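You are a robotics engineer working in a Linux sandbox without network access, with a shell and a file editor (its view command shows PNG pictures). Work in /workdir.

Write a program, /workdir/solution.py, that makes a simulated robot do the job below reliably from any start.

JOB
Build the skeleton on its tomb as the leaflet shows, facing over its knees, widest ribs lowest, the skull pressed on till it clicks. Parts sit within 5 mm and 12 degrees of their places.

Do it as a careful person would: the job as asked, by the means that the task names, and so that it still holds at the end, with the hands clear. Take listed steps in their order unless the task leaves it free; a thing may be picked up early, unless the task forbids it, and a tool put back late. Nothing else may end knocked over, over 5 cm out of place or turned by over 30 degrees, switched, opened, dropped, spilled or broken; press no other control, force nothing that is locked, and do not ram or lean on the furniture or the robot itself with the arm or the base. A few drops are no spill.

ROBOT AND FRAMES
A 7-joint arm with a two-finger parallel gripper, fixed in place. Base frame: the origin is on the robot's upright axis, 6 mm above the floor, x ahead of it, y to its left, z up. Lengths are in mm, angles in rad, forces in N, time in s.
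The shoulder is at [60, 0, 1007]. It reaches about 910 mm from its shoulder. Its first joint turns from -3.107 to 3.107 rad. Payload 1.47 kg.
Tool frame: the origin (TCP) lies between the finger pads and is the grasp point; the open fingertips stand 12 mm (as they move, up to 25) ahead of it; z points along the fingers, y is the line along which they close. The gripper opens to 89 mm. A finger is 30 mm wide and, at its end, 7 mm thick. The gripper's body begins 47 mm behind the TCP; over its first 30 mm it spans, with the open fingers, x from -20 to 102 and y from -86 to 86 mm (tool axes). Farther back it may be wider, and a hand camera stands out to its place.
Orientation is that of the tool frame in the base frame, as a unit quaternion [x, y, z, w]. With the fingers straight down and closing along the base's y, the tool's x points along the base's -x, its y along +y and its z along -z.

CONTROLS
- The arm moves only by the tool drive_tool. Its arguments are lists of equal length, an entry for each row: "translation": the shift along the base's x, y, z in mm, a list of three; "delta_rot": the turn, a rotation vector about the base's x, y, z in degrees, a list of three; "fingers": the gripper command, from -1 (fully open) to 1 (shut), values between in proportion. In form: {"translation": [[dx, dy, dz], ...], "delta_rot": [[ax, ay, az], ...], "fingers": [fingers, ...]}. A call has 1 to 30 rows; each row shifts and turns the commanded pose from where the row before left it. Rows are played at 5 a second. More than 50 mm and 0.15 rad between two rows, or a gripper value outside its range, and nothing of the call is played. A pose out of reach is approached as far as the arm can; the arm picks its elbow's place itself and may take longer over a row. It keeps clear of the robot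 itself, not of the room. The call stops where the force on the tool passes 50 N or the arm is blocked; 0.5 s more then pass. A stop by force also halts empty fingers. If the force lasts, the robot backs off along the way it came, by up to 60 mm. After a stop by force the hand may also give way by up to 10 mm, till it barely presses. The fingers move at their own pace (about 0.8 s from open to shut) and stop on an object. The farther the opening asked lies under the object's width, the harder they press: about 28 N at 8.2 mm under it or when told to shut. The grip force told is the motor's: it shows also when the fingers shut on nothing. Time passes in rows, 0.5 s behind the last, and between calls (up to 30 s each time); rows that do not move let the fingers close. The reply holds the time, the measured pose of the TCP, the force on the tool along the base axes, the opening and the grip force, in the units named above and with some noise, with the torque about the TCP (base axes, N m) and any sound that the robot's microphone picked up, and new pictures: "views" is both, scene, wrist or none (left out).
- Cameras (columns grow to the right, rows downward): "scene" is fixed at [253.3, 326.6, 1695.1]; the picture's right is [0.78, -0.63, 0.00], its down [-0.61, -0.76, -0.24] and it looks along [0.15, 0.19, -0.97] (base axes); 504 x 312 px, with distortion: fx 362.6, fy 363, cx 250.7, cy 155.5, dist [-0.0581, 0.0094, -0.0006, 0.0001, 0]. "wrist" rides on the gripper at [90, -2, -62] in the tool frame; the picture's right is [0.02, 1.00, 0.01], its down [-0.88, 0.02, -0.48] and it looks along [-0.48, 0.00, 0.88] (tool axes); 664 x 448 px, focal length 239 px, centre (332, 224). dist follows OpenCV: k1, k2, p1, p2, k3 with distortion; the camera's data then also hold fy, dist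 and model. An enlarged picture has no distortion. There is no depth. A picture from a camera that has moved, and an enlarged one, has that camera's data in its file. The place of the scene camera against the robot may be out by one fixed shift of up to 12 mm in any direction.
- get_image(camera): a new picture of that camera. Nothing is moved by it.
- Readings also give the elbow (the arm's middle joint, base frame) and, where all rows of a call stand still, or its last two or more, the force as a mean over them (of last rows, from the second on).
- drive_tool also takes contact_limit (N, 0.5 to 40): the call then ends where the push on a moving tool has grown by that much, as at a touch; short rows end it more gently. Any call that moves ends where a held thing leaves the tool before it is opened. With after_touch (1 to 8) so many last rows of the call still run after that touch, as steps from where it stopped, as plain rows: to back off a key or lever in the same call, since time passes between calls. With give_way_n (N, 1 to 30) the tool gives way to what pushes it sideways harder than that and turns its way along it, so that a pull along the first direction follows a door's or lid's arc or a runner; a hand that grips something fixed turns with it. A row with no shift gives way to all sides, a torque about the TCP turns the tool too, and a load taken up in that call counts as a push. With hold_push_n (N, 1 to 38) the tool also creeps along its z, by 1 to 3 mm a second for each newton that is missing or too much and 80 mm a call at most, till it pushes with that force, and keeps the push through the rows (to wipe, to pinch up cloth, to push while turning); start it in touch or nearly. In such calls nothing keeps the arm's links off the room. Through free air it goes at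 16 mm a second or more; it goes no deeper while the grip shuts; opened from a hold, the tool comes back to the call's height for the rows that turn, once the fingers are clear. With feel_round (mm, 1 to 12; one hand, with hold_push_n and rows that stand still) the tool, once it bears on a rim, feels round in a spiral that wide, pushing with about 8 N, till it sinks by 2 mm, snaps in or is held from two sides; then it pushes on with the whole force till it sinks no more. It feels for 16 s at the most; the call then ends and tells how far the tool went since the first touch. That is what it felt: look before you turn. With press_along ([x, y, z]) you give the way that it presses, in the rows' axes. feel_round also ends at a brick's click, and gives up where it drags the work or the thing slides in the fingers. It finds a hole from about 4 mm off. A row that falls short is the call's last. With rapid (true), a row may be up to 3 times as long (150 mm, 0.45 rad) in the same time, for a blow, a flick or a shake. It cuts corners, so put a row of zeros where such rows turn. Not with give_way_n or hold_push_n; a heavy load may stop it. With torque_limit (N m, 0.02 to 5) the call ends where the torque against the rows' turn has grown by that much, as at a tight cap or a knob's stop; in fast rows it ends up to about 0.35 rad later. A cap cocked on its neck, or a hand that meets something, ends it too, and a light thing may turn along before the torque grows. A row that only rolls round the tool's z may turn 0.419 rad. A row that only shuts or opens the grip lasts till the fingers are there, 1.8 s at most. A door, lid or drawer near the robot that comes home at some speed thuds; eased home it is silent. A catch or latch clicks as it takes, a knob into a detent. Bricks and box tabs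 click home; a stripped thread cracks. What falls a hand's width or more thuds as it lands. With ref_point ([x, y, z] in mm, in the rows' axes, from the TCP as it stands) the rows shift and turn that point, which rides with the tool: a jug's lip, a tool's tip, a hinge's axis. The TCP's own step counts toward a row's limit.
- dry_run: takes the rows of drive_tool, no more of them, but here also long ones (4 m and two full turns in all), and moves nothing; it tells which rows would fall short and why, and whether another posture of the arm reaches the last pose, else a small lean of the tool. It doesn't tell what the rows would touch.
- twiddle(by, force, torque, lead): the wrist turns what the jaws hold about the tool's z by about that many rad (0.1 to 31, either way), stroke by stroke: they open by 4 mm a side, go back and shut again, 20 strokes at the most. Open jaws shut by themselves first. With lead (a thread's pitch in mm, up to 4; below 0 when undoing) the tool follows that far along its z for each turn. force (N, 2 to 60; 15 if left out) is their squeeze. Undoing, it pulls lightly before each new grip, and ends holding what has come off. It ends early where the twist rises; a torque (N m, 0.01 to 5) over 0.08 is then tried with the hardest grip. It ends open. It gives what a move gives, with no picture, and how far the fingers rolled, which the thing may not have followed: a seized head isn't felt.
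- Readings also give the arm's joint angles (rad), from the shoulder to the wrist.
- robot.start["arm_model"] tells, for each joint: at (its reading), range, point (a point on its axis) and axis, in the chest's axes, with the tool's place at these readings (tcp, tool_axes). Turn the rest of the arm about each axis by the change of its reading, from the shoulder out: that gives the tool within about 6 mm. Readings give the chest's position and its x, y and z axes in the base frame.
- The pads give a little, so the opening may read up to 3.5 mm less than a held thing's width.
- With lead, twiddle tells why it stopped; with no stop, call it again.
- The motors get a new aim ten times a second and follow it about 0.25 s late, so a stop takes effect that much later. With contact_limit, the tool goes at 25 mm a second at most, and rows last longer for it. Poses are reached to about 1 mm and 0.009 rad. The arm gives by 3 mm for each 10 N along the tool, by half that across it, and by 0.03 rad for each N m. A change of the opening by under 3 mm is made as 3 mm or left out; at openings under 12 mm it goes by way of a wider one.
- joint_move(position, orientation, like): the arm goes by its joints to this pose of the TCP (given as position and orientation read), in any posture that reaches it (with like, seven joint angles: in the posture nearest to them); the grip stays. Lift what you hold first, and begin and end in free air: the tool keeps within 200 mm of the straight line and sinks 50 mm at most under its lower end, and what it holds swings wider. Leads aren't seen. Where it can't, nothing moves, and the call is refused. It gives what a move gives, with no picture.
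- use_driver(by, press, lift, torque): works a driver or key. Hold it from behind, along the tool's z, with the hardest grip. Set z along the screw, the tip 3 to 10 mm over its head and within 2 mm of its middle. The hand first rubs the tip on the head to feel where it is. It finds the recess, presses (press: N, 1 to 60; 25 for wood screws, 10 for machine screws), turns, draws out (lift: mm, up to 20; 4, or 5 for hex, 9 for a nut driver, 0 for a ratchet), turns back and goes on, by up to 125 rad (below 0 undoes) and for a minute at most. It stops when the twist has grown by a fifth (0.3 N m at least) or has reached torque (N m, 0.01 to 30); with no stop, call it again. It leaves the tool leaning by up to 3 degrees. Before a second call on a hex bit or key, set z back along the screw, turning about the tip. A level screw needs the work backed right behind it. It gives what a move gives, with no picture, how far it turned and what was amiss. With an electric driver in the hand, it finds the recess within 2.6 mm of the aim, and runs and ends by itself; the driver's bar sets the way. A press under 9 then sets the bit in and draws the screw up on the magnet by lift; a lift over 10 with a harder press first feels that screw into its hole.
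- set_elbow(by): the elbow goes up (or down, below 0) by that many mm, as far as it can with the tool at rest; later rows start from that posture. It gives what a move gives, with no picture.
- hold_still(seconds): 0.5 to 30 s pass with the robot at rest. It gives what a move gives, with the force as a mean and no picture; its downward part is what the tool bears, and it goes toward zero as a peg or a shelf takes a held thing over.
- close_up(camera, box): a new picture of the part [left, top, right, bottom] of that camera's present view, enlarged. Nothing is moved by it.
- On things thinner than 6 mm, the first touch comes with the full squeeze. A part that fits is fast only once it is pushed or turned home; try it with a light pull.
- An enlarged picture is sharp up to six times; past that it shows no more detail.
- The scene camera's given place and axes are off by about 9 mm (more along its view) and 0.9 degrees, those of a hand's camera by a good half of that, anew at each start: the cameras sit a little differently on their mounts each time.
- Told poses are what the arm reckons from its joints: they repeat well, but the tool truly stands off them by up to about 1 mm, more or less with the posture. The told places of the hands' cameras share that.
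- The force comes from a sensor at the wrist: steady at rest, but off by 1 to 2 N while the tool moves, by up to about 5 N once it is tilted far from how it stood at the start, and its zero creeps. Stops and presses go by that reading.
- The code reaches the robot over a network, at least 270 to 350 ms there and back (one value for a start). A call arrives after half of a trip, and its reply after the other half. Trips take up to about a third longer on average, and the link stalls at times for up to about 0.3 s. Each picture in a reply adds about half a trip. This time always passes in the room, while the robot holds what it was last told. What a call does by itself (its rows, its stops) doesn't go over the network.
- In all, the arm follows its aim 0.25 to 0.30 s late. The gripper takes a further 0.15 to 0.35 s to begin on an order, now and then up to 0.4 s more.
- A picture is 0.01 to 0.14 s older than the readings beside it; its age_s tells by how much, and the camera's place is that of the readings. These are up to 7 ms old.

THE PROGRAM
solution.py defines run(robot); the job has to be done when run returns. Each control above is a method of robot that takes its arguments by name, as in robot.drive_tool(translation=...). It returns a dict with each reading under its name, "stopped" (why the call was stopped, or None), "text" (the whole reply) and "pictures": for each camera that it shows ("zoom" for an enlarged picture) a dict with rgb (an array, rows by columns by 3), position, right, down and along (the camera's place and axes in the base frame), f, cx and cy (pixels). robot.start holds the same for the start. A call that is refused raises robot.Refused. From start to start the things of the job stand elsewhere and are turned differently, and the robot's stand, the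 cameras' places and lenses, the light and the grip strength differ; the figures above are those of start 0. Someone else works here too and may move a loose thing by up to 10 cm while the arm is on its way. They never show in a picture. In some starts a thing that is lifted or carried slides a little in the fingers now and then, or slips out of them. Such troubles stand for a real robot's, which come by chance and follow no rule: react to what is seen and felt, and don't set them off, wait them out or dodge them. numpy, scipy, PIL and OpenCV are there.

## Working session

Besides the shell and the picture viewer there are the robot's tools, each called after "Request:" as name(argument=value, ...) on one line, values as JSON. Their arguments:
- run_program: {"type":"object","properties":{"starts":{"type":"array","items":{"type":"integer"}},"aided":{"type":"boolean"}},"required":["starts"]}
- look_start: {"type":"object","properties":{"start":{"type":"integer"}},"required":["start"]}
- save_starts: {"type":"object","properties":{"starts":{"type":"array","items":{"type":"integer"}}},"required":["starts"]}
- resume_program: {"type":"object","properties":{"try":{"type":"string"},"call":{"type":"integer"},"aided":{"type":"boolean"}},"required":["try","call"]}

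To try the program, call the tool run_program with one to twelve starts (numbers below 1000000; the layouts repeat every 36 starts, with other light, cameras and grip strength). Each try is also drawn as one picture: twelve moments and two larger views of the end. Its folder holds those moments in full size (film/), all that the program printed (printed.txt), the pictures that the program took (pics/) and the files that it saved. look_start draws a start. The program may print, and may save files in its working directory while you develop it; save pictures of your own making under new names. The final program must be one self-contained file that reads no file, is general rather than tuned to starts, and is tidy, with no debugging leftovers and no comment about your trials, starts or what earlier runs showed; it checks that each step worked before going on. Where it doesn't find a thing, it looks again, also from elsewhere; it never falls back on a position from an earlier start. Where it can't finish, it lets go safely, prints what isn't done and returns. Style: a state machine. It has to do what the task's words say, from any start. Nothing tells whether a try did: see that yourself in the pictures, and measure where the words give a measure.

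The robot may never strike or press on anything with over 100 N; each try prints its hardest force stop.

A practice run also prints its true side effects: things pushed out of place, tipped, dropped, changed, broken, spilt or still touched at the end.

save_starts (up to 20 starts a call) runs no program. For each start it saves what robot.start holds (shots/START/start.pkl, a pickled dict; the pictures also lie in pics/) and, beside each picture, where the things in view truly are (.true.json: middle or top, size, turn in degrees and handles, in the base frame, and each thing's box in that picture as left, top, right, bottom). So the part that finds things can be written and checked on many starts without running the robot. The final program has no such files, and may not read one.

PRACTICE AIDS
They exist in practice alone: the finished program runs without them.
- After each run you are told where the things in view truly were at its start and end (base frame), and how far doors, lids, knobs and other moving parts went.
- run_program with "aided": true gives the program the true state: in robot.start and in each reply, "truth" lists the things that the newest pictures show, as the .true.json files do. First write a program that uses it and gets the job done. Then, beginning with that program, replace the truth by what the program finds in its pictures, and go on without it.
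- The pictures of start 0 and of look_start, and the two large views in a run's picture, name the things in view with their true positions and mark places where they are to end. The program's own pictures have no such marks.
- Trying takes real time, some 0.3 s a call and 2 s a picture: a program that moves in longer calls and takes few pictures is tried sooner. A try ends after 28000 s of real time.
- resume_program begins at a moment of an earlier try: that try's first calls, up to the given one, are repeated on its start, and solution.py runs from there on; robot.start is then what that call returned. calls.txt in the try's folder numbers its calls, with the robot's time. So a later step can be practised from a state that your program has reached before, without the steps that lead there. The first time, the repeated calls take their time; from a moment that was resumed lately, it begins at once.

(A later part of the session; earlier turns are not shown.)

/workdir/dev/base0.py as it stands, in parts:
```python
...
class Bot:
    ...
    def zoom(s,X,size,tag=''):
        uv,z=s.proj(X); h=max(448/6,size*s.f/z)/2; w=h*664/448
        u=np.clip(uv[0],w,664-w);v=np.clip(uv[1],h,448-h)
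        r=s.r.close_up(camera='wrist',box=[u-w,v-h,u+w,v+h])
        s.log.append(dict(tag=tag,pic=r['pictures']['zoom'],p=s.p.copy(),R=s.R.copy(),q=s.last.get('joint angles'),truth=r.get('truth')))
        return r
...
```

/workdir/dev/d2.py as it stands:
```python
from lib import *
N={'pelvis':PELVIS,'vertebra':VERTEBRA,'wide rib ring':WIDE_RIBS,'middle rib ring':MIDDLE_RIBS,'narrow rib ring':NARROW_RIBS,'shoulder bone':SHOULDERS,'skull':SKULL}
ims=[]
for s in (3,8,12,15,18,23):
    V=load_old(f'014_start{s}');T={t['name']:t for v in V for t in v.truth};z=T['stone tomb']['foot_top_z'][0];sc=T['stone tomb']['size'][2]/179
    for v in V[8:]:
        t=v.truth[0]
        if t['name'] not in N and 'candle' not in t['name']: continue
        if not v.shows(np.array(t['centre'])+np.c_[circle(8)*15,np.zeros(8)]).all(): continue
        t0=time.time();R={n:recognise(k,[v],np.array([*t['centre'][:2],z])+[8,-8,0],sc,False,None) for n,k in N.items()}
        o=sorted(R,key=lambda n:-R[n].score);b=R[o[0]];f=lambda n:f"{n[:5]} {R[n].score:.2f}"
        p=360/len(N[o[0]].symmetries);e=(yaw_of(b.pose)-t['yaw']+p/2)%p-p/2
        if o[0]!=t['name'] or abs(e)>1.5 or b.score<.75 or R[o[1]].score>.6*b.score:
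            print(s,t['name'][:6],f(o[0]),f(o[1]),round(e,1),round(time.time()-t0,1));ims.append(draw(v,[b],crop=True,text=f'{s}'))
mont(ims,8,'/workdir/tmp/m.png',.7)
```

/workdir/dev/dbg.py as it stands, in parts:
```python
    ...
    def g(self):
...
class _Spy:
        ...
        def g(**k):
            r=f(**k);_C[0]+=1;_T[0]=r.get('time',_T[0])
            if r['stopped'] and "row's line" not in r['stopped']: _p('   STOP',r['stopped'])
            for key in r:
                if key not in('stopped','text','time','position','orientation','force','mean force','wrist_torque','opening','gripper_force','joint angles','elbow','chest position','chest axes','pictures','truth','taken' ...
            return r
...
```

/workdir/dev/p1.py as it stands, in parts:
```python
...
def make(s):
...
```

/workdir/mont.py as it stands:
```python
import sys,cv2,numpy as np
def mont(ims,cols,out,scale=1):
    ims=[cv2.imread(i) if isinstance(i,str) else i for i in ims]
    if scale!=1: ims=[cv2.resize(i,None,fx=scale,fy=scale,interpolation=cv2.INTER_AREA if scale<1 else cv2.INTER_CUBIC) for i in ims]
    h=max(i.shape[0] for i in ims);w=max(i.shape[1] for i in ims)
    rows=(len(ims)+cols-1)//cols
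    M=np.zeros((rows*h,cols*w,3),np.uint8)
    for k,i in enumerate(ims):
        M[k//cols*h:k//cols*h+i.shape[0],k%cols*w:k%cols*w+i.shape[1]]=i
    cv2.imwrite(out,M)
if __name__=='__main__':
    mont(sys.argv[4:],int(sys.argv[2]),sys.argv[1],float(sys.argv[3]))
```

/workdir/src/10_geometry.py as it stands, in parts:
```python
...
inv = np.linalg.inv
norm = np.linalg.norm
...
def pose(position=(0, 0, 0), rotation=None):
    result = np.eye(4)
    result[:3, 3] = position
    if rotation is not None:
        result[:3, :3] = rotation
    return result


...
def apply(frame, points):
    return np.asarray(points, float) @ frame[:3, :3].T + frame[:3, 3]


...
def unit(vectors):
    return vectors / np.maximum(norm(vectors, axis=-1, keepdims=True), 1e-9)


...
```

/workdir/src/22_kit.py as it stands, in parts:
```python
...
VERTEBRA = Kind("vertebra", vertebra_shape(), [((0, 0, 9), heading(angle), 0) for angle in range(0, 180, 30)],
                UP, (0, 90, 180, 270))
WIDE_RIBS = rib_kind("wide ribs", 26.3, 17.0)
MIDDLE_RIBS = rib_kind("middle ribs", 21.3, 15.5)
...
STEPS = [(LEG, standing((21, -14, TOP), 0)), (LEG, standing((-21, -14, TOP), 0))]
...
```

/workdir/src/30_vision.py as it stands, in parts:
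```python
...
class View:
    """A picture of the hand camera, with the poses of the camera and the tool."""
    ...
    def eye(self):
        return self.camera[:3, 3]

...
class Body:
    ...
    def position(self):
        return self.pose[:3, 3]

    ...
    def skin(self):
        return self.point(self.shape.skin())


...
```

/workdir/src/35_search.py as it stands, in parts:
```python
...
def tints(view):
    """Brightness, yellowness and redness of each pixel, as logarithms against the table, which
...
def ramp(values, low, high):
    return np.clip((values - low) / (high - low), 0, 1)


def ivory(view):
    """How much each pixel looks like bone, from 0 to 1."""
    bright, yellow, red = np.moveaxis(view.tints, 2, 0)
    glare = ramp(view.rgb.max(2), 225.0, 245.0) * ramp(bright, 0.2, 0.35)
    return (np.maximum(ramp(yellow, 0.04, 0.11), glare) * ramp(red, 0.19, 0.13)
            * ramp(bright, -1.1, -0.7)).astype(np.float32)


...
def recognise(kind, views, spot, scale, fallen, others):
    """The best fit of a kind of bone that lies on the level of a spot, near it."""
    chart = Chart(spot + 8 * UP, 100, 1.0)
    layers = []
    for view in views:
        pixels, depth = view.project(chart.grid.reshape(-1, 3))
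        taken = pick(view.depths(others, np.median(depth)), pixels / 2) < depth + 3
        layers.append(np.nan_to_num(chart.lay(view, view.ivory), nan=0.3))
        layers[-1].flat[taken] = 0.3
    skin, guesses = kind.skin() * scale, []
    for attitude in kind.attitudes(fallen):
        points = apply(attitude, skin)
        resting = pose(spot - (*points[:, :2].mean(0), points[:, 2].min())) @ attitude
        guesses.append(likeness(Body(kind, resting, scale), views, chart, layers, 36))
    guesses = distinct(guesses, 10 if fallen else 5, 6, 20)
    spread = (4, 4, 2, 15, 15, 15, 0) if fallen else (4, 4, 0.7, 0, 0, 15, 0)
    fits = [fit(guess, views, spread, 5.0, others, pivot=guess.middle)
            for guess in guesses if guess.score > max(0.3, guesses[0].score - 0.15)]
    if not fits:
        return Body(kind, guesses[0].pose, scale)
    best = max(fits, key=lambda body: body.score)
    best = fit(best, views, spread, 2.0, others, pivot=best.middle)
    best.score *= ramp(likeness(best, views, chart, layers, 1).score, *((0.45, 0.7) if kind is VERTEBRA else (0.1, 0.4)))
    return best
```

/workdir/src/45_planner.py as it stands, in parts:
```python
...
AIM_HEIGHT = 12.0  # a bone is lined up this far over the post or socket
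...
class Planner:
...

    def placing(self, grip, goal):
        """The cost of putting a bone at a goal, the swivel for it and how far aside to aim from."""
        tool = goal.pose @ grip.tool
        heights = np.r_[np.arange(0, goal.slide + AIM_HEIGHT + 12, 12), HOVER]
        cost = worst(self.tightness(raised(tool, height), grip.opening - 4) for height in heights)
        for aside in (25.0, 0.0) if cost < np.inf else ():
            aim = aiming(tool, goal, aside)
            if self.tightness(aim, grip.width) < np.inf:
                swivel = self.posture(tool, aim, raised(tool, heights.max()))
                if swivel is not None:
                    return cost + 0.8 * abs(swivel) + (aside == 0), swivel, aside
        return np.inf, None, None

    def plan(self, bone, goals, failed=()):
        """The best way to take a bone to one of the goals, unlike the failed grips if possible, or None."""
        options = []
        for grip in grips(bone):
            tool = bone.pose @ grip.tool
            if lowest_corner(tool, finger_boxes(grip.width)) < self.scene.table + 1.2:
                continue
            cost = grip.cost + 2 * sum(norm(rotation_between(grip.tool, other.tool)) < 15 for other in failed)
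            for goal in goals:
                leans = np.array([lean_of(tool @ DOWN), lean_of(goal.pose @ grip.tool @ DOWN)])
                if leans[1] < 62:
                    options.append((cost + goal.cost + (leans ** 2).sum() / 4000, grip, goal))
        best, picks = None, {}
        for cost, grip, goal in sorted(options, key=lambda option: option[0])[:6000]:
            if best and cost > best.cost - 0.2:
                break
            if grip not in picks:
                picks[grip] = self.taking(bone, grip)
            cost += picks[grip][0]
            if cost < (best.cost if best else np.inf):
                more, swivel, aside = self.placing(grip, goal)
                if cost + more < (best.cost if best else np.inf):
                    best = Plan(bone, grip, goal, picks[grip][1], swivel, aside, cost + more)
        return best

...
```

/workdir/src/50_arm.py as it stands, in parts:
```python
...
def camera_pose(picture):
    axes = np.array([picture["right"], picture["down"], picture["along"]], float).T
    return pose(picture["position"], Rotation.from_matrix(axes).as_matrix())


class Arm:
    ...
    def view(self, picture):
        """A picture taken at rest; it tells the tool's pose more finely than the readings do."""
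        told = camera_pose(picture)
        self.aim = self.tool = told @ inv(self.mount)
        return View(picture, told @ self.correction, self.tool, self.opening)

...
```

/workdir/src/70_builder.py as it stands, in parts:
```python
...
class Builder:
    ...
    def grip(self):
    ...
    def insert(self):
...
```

```bash
cd /workdir && cat runs/015_start0/log.txt
```

```text
[0s c0] SURVEY step 0
   fit#1 find_tomb tomb 0.92 d [-0.   0.   0.3] r [0.  0.  0.1] s 0.9603
   fit#2 find_holder leg 0.89 d [-0.3 -0.2 -0.3] r [ 2.5 -2.5  0.1] 
   fit#3 find_holder leg 0.92 d [-0.4 -0.  -0.3] r [ 2.4 -2.3  0.1] 
   fit#4 find_holder arm 0.90 d [-0.   0.  -0.4] r [2.5 2.4 0. ] 
   fit#5 find_holder arm 0.93 d [ 0.3  0.1 -0.5] r [2.5 2.4 0.1] 
   spot [339.4 389.5 734.2] skull 0.94 [335.1 391.1 733.6] yaw 44 lean 0
   spot [127.4 825.5 734.2] narrow ribs 0.21 [136.4 827.  734.6] yaw -82 lean 0
   spot [271.4 469.5 734.2] pelvis 0.91 [270.1 466.8 735.8] yaw 62 lean 0
   spot [559.4 457.5 734.2] narrow ribs 0.91 [552.9 457.3 735.8] yaw 90 lean 0
   spot [451.4 309.5 734.2] middle ribs 0.93 [451.5 305.9 736.5] yaw -125 lean 0
   spot [115.4 853.5 734.2] wide ribs 0.00 [139.6 817.2 734.2] yaw -150 lean 0
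   spot [507.4 585.5 734.2] shoulder bone 0.97 [506.1 586.  735.6] yaw 27 lean 0
   spot [483.4 613.5 734.2] vertebra 0.85 [485.4 614.7 734.4] yaw -0 lean 0
   spot [303.4 521.5 734.2] vertebra 0.89 [304.9 520.7 734.8] yaw 37 lean 0
   spot [411.4 781.5 734.2] wide ribs 0.00 [423.8 765.7 734.2] yaw 165 lean 0
   spot [695.4 625.5 734.2] wide ribs 0.00 [673.1 629.3 734.2] yaw 120 lean 0
   spot [211.4 681.5 734.2] wide ribs 0.00 [223.6 657.2 734.2] yaw -150 lean 0
   spot [223.4 653.5 734.2] wide ribs 0.00 [223.6 657.2 734.2] yaw -150 lean 0
   spot [267.4 589.5 734.2] wide ribs 0.00 [287.4 569.7 734.2] yaw 0 lean 0
   spot [111.4 885.5 734.2] wide ribs 0.00 [122.6 837.2 734.2] yaw -150 lean 0
   spot [711.4 673.5 734.2] wide ribs 0.00 [713.8 628.7 734.2] yaw 165 lean 0
   spot [343.4 709.5 734.2] wide ribs 0.00 [329.4 700.7 734.2] yaw 0 lean 0
   spot [507.4 861.5 734.2] wide ribs 0.00 [473.4 853.7 734.2] yaw 0 lean 0
   cpu 16.5
[190s c78] CHOOSE step 0
   plan leg w 10.9 mid [ 0.   0.  19.4] lean 3/0 sw 0.0/0.0 aside 25.0 cost 1.10 x [0. 1. 0.]
[190s c78] APPROACH step 0
   fit#6 approach leg 0.94 d [0.1 0.  0.1] r [ 0.2  0.6 -0.1] 
[196s c80] GRIP step 0
   drive True err [ 0.4 -0.3  0.1] F [0.1 0.5 0.4] op 22.0
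   drive True err [ 0.4 -0.3  0.2] F [0.1 0.5 0.5] op 10.6
[205s c84] CARRY step 0
[210s c85] INSERT step 0
   fit#7 measure_hold leg 0.91 d [ 0.4 -0.1  0.1] r [-0.2 -0.4 -0.1] 
   fit#8 measure_hold leg 0.91 d [ 0.4 -0.1  0.2] r [-0.2 -0.4 -0.1] 
   fit#9 measure_place tomb 0.78 d [-0.1 -0.1  0.2] r [ 0.  0. -0.] 
   KEY c90 stopped in row 6 : the force on the tool changed by as much as was asked; the commanded pose now lies on the row's line, as far along as the tool got
   drive False err [-0.1  0.4  5. ] F [0.3 0.1 0.1] op 10.6
[220s c91] INSERT step 0
   fit#10 measure_hold leg 0.93 d [-0. -0.  0.] r [ 0.   0.  -0.1] 
   fit#11 measure_hold leg 0.93 d [ 0. -0. -0.] r [ 0.   0.  -0.1] 
   fit#12 measure_place tomb 0.80 d [ 0.2 -0.2 -0.1] r [0. 0. 0.] 
   drive True err [ 0.1 -0.1 -0.5] F [0.2 0.4 0. ] op 10.6
   drive True err [0.3 0.1 0. ] F [-0.1  0.3  0.8] op 10.6
[229s c97] RELEASE step 0
   drive True err [0.3 0.1 0. ] F [-0.1  0.3  0.4] op 17.5
   fit#13 release leg 0.99 d [-0.2  0.3  0.4] r [ 2.6 -2.  -0. ] 
[234s c100] CHOOSE step 1
   plan leg w 10.9 mid [ 0.   0.  19.4] lean 3/0 sw 0.0/0.0 aside 25.0 cost 1.10 x [0. 1. 0.]
[234s c100] APPROACH step 1
   fit#14 approach leg 0.96 d [ 0.4 -0.2  0.1] r [-0.1  0.7  0.1] 
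[238s c102] GRIP step 1
   drive True err [ 0.5 -0.   0.1] F [0.  0.2 0.3] op 21.7
   drive True err [ 0.5 -0.   0.1] F [-0.   0.2  0.4] op 10.6
[247s c106] CARRY step 1
[250s c107] INSERT step 1
   fit#15 measure_hold leg 0.95 d [-0.1 -0.1 -0.3] r [-0.7  0.3 -0.1] 
   fit#16 measure_hold leg 0.96 d [-0.1 -0.1 -0.3] r [-0.7  0.3 -0.1] 
   fit#17 measure_place tomb 0.90 d [-0.4  0.1 -0.3] r [0. 0. 0.] 
   drive True err [-0.3 -0.3  0.5] F [0.7 0.4 0.2] op 10.6
   drive True err [-0.3  0.2  0.4] F [0.2 0.3 0.2] op 10.6
[259s c113] RELEASE step 1
   drive True err [-0.2  0.1  0.4] F [0.1 0.2 0.4] op 17.5
   fit#18 release leg 0.99 d [-0.1 -0.   0.4] r [ 2.5 -1.9 -0. ] 
[264s c116] CHOOSE step 2
   plan pelvis w 19.8 mid [-9.  0. 15.] lean 40/40 sw 0.0/0.0 aside 25.0 cost 1.81 x [0.8 0.  0.6]
[264s c116] APPROACH step 2
   fit#19 approach pelvis 0.91 d [ 0.1  0.2 -0.2] r [ 0.  0. -0.] 
[272s c118] GRIP step 2
   drive True err [-0.   0.2  0.1] F [-0.1  1.3  0.8] op 30.8
   drive True err [0.1 0.1 0.3] F [-0.2  1.4  0.9] op 20.5
[280s c122] CARRY step 2
[288s c123] INSERT step 2
   fit#20 measure_hold pelvis 0.93 d [-0.2 -0.2  0.8] r [-0.1  2.3 -0.2] 
   fit#21 measure_hold pelvis 0.93 d [ 0.1 -0.2  0.6] r [-0.   2.4 -0.2] 
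   fit#22 measure_place tomb 0.84 d [0.6 0.1 0.4] r [ 0.  0. -0.] 
   drive True err [-0.1  0.1 -0.1] F [-1.7  0.8  1.4] op 20.5
   drive True err [0.3 0.3 1.8] F [-2.7 -1.   4.3] op 20.5
[302s c129] RELEASE step 2
   drive True err [ 0.1 -0.5  0.2] F [-1.  -0.8  1.8] op 26.2
   fit#23 release pelvis 0.87 d [0.4 0.4 1.7] r [ 0.6  0.5 -0.2] 
[308s c132] CHOOSE step 3
   cpu 6.0
   plan vertebra w 19.7 mid [-9.  0. 21.] lean 40/40 sw 0.0/0.0 aside 25.0 cost 2.61 x [ 0.7 -0.4  0.6]
[308s c132] APPROACH step 3
   fit#24 approach vertebra 0.01 d [ 0.1  1.3 -0. ] r [ 0.   0.  -0.3] 
  !! Setback('the vertebra is no longer where it was')
[324s c136] RECOVER step 3
[324s c136] GIVE_UP step 3
END 324s calls 136 cpu 25
```

```bash
cd /workdir/runs/015_start0 && grep -n -c . calls.txt; ls pics | grep png | tr '\n' ' '; sed -n '88,92p' calls.txt | cut -c1-300; python3 - <<'E'
import sys;sys.path.insert(0,'/workdir')
from mont import mont
import cv2,glob
z=sorted(glob.glob('pics/*zoom.png'))
ims=[cv2.imread(f) for f in z[16:18]]
for n in (6,9,19,21,22,23):
    im=cv2.imread(f'f{n:03d}.jpg');ims+=[im[:,i:i+664] for i in range(0,im.shape[1],664)]
mont(ims,4,'/workdir/tmp/m.png',.62)
E
```

```text
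136
000_scene.png 000_wrist.png 006_wrist.png 009_wrist.png 012_wrist.png 014_wrist.png 020_wrist.png 023_wrist.png 026_wrist.png 029_wrist.png 030_zoom.png 033_zoom.png 038_zoom.png 039_zoom.png 042_zoom.png 047_zoom.png 050_zoom.png 054_zoom.png 056_zoom.png 061_zoom.png 064_zoom.png 067_zoom.png 071_zoom.png 075_zoom.png 076_zoom.png 079_zoom.png 082_zoom.png 084_zoom.png 087_zoom.png 088_zoom.png 090_zoom.png 093_zoom.png 097_zoom.png 100_zoom.png 102_zoom.png 105_zoom.png 112_zoom.png 113_zoom.png 118_zoom.png 119_zoom.png 128_zoom.png 130_zoom.png 137_zoom.png 138_zoom.png 146_zoom.png 148_zoom.png 155_zoom.png 156_zoom.png 165_zoom.png 169_zoom.png 88 213.0 s drive_tool
89 214.5 s drive_tool
90 216.7 s drive_tool
91 219.8 s drive_tool
92 220.1 s close_up
```

View /workdir/tmp/m.png

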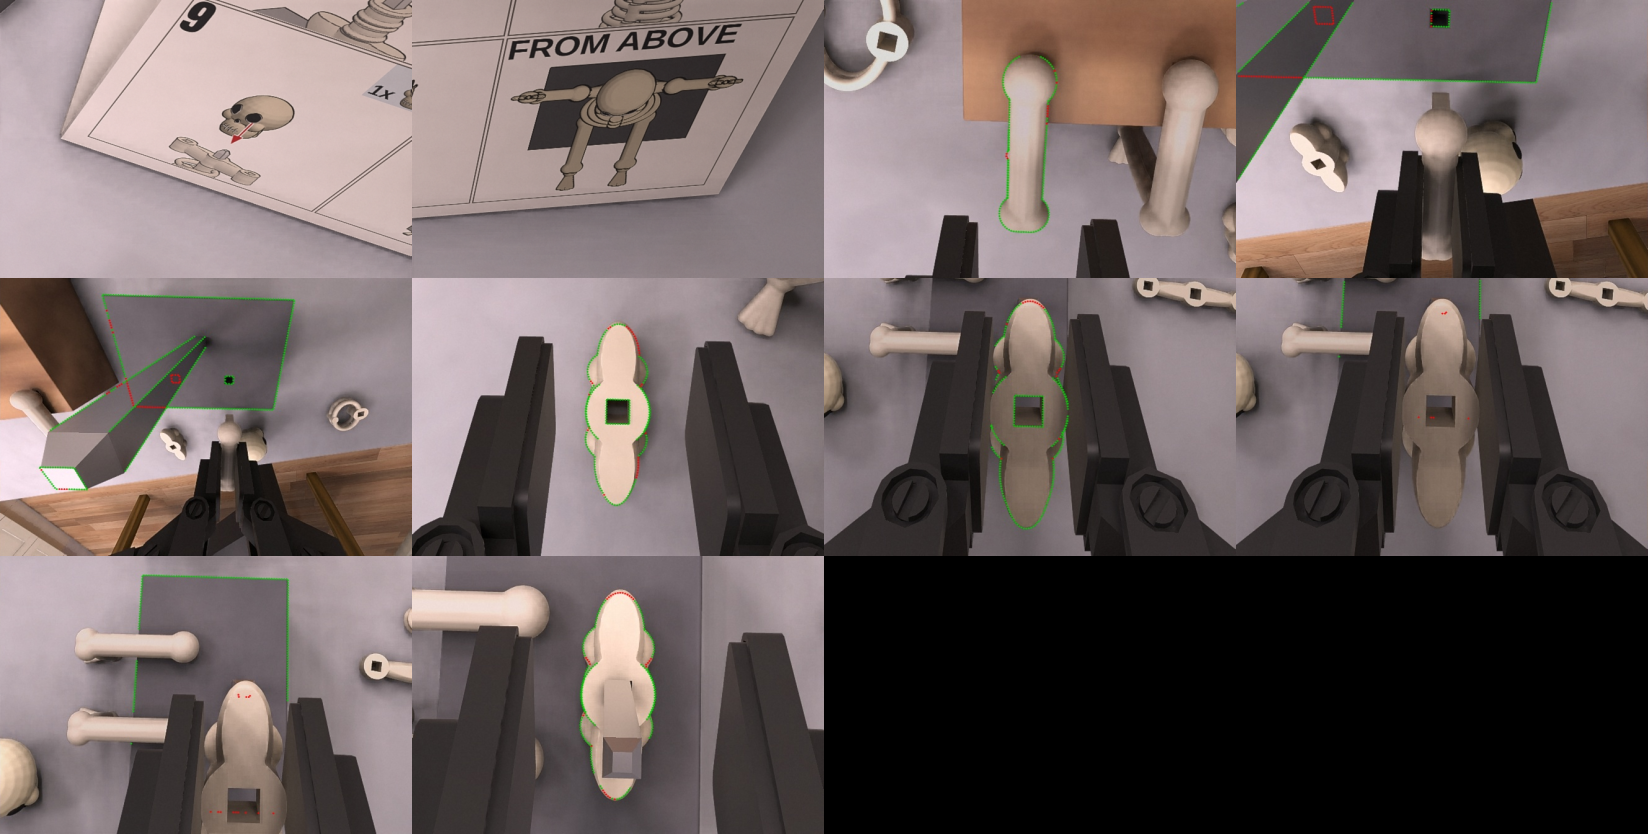

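```bash
cd /workdir && cat >> dev/lib.py <<'E'
def load_pic(f,fix=np.eye(4),opening=88.8):
    import os
    def rd(f):
        j=json.load(open(f.replace('.png','.json')));j['rgb']=cv2.imread(f)[:,:,::-1];return j
    j=rd(f);c=camera_pose(j)
    M=pose([90,-2,-62],Rotation.from_matrix(np.array([[0,1,0],[-.88,0,-.48],[-.48,0,.88]]).T).as_matrix())
    return View(j,c@fix,c@inv(M),opening)
E
cat runs/015_start0/pics/090_zoom.json; cd dev; python3 - <<'E'
from lib import *
ims=[]
for n in ('090','093','064','075'):
    v=load_pic(f'../runs/015_start0/pics/{n}_zoom.png');g=lambda a:cv2.cvtColor(np.clip(np.nan_to_num(a)*255,0,255).astype(np.uint8),cv2.COLOR_GRAY2BGR)
    ims+=[v.rgb[:,:,::-1].copy(),g(v.ivory),g(v.tints[...,1]*4+.3)]
mont(ims,6,'../tmp/m.png',.4)
E
```

```text
{"position": [268.3, 589.5, 1124.5], "right": [0.9503, -0.3115, -0.002], "down": [-0.3113, -0.9498, -0.0289], "along": [0.0071, 0.0281, -0.9996], "f": 1431.7, "cx": 327.8, "cy": 170.9, "age_s": 0.051}
```

View /workdir/tmp/m.png

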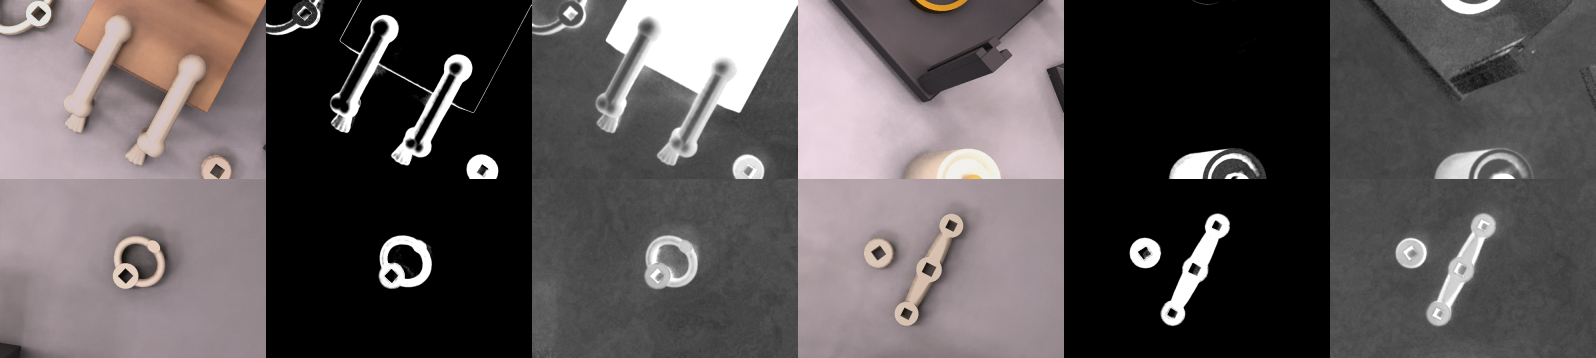

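```bash
cd /workdir/dev; python3 - <<'E'
from lib import *
ims=[]
for n in ('087_zoom','023_wrist'):
    v=load_pic(f'../runs/015_start0/pics/{n}.png');g=lambda a:cv2.cvtColor(np.clip(np.nan_to_num(a)*255,0,255).astype(np.uint8),cv2.COLOR_GRAY2BGR)
    ims+=[v.rgb[:,:,::-1].copy(),g(v.tints[...,0]*2+.5),g(v.tints[...,1]*4+.3),g(v.tints[...,2]*4+.5)]
    b=cv2.blur(v.rgb,(3,3));print(b.reshape(-1,3).max(0),np.percentile(b.reshape(-1,3),[50,90,99,99.9],axis=0))
mont(ims,4,'../tmp/m.png',.62)
E
```

```text
[243 240 237] [[207. 188. 195.]
 [222. 203. 212.]
 [239. 238. 235.]
 [241. 239. 236.]]
[254 255 250] [[161. 154. 136.]
 [208. 224. 222.]
 [223. 234. 227.]
 [247. 249. 233.]]
```

View /workdir/tmp/m.png

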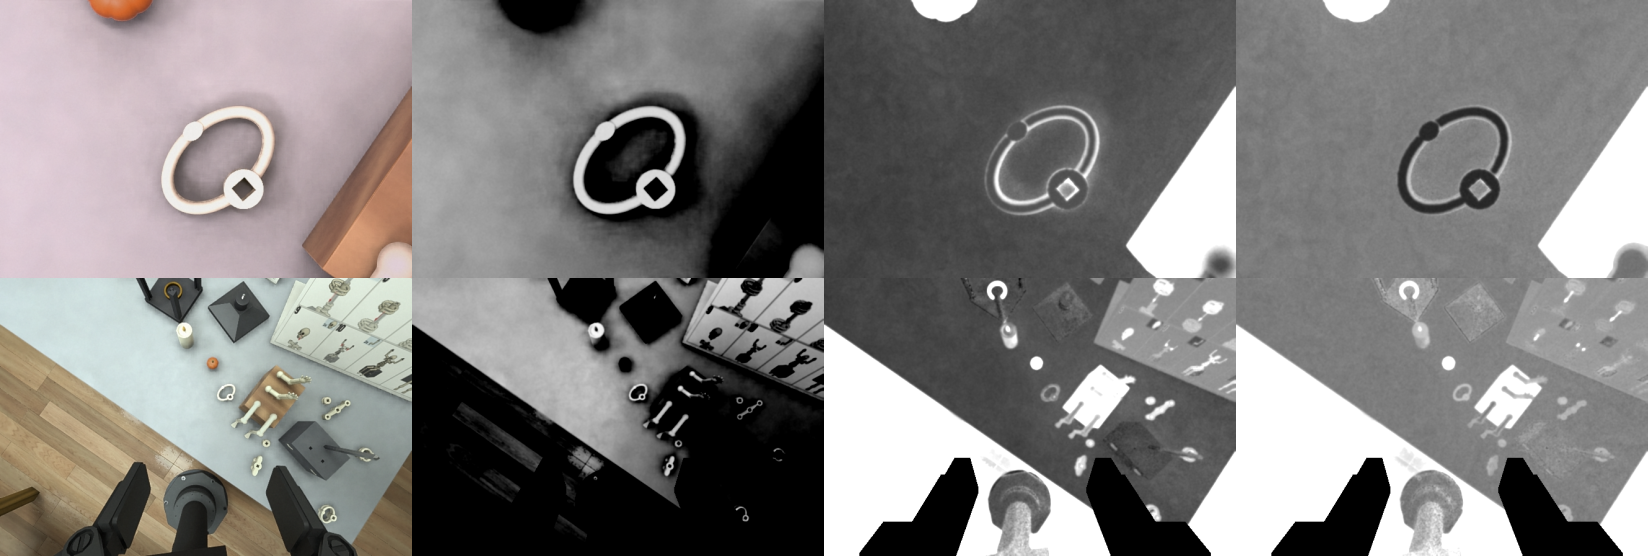

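```bash
cd /workdir && python3 - <<'E'
import re
def sub(f,a,b):
    s=open(f).read();assert a in s,(f,a);open(f,'w').write(s.replace(a,b))
f='src/35_search.py'
sub(f,'''    """How much each pixel looks like bone, from 0 to 1."""
    bright, yellow, red = np.moveaxis(view.tints, 2, 0)
    glare = ramp(view.rgb.max(2), 225.0, 245.0) * ramp(bright, 0.2, 0.35)
''','''    """How much each pixel looks like bone, from 0 to 1: yellowish or, in glare, brighter than the table near it."""
    bright, yellow, red = np.moveaxis(view.tints, 2, 0)
    coarse = cv2.resize(np.nan_to_num(bright), None, fx=60 / view.f, fy=60 / view.f, interpolation=cv2.INTER_AREA)
    around = cv2.resize(ndimage.percentile_filter(coarse, 75, 15), bright.shape[::-1])
    glare = ramp(view.rgb.max(2), 165.0, 195.0) * ramp(bright - around, 0.05, 0.12)
''')
sub(f,"(4, 4, 0.7, 0, 0, 15, 0)","(4, 4, 0.1, 0, 0, 15, 0)")
sub(f,"max(0.3, guesses[0].score - 0.15)","max(0.15, guesses[0].score - 0.15)")
sub(f,"else (0.1, 0.4)","else (0.05, 0.3)")
f='src/45_planner.py'
sub(f,"    def placing(self, grip, goal):","    def placing(self, bone, grip, goal):")
sub(f,"self.placing(grip, goal)","self.placing(bone, grip, goal)")
sub(f,'''        for aside in (25.0, 0.0) if cost < np.inf else ():
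''','''        eye, skin = apply(grip.tool, self.mount[:3, 3]), bone.shape.skin() * bone.scale
        shadow = eye + (skin - eye) * (skin[:, 2].min() - AIM_HEIGHT - eye[2]) / np.minimum(skin[:, 2:] - eye[2], -1)
        for aside in (np.clip((shadow @ unit(eye * (1, 1, 0))).max() + 14, 15, 50), 0.0) if cost < np.inf else ():
''')
E
sed -i 's/sc,False,None)/sc,False,np.zeros((0,3)))/' dev/d2.py; cd dev; python3 -W ignore d2.py | grep -v -E "(wide r wide|middle middl|narrow narro)"; python3 - <<'E'
from lib import *
v=load_pic('../runs/015_start0/pics/087_zoom.png')
for k in (WIDE_RIBS,MIDDLE_RIBS,VERTEBRA): print(recognise(k,[v],np.array([211,681,734.2]),.96,False,np.zeros((0,3))).score)
from p1 import make
for s,st in ((1,4),(2,8),(4,11),(6,2),(7,4),(9,3),(12,3),(17,7),(20,3),(20,11)):
    B=make(s);S=B.scene;k=STEPS[st][0]
    for b in S.loose:
        if b.shape.name==k.name:
            d=lambda o:round(cKDTree(o.skin()[:,:2]).query(b.skin()[:,:2])[0].min())
            print(s,st,k.name,'r',round(norm(b.position[:2]-[60,0])),'tomb',d(S.tomb),'holder',d(S.holder),'near',[(o.shape.name,d(o)) for o in S.loose if o is not b and d(o)<25],'tomb r',round(norm(S.tomb.position[:2]-[60,0])),round(S.scale,2))
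E
```

```text
3 batter skull 0.32 pelvi 0.21 -155.3 1.7
8 verteb verte 0.84 pelvi 0.47 -14.1 1.7
8 verteb verte 0.91 narro 0.35 -14.3 1.6
8 batter skull 0.47 pelvi 0.25 -163.4 1.8
12 batter skull 0.41 middl 0.25 175.3 1.6
15 batter skull 0.33 middl 0.32 25.7 1.9
18 verteb pelvi 0.00 verte 0.00 5.0 0.4
18 batter skull 0.32 pelvi 0.27 139.5 1.8
23 batter skull 0.28 narro 0.18 176.2 1.8
23 verteb verte 0.88 pelvi 0.53 0.0 1.7
23 verteb verte 0.72 pelvi 0.56 0.6 1.9
23 skull skull 0.81 middl 0.26 6.7 1.8
23 batter skull 0.30 wide  0.23 147.4 1.8
0.9458443509170263
0.31341153995187787
0.0
1 4 vertebra r 685 tomb 168 holder 168 near [] tomb r 460 1.07
1 4 vertebra r 390 tomb 16 holder 224 near [] tomb r 460 1.07
2 8 shoulder bone r 687 tomb 21 holder 334 near [] tomb r 658 1.03
4 11 arm r 710 tomb 155 holder 0 near [] tomb r 630 1.04
4 11 arm r 752 tomb 152 holder 0 near [] tomb r 630 1.04
6 2 pelvis r 688 tomb 57 holder 77 near [] tomb r 563 1.04
7 4 vertebra r 690 tomb 196 holder 20 near [] tomb r 447 1.07
7 4 vertebra r 610 tomb 179 holder 238 near [] tomb r 447 1.07
9 3 vertebra r 623 tomb 102 holder 122 near [('pelvis', 19)] tomb r 445 0.93
9 3 vertebra r 336 tomb 85 holder 95 near [] tomb r 445 0.93
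12 3 vertebra r 394 tomb 135 holder 299 near [] tomb r 551 0.93
12 3 vertebra r 428 tomb 59 holder 220 near [] tomb r 551 0.93
17 7 narrow ribs r 590 tomb 23 holder 123 near [] tomb r 516 1.06
20 3 vertebra r 462 tomb 65 holder 169 near [] tomb r 586 0.93
20 3 vertebra r 585 tomb 100 holder 241 near [] tomb r 586 0.93
20 11 arm r 708 tomb 80 holder 0 near [] tomb r 586 0.93
20 11 arm r 748 tomb 116 holder 0 near [] tomb r 586 0.93
```

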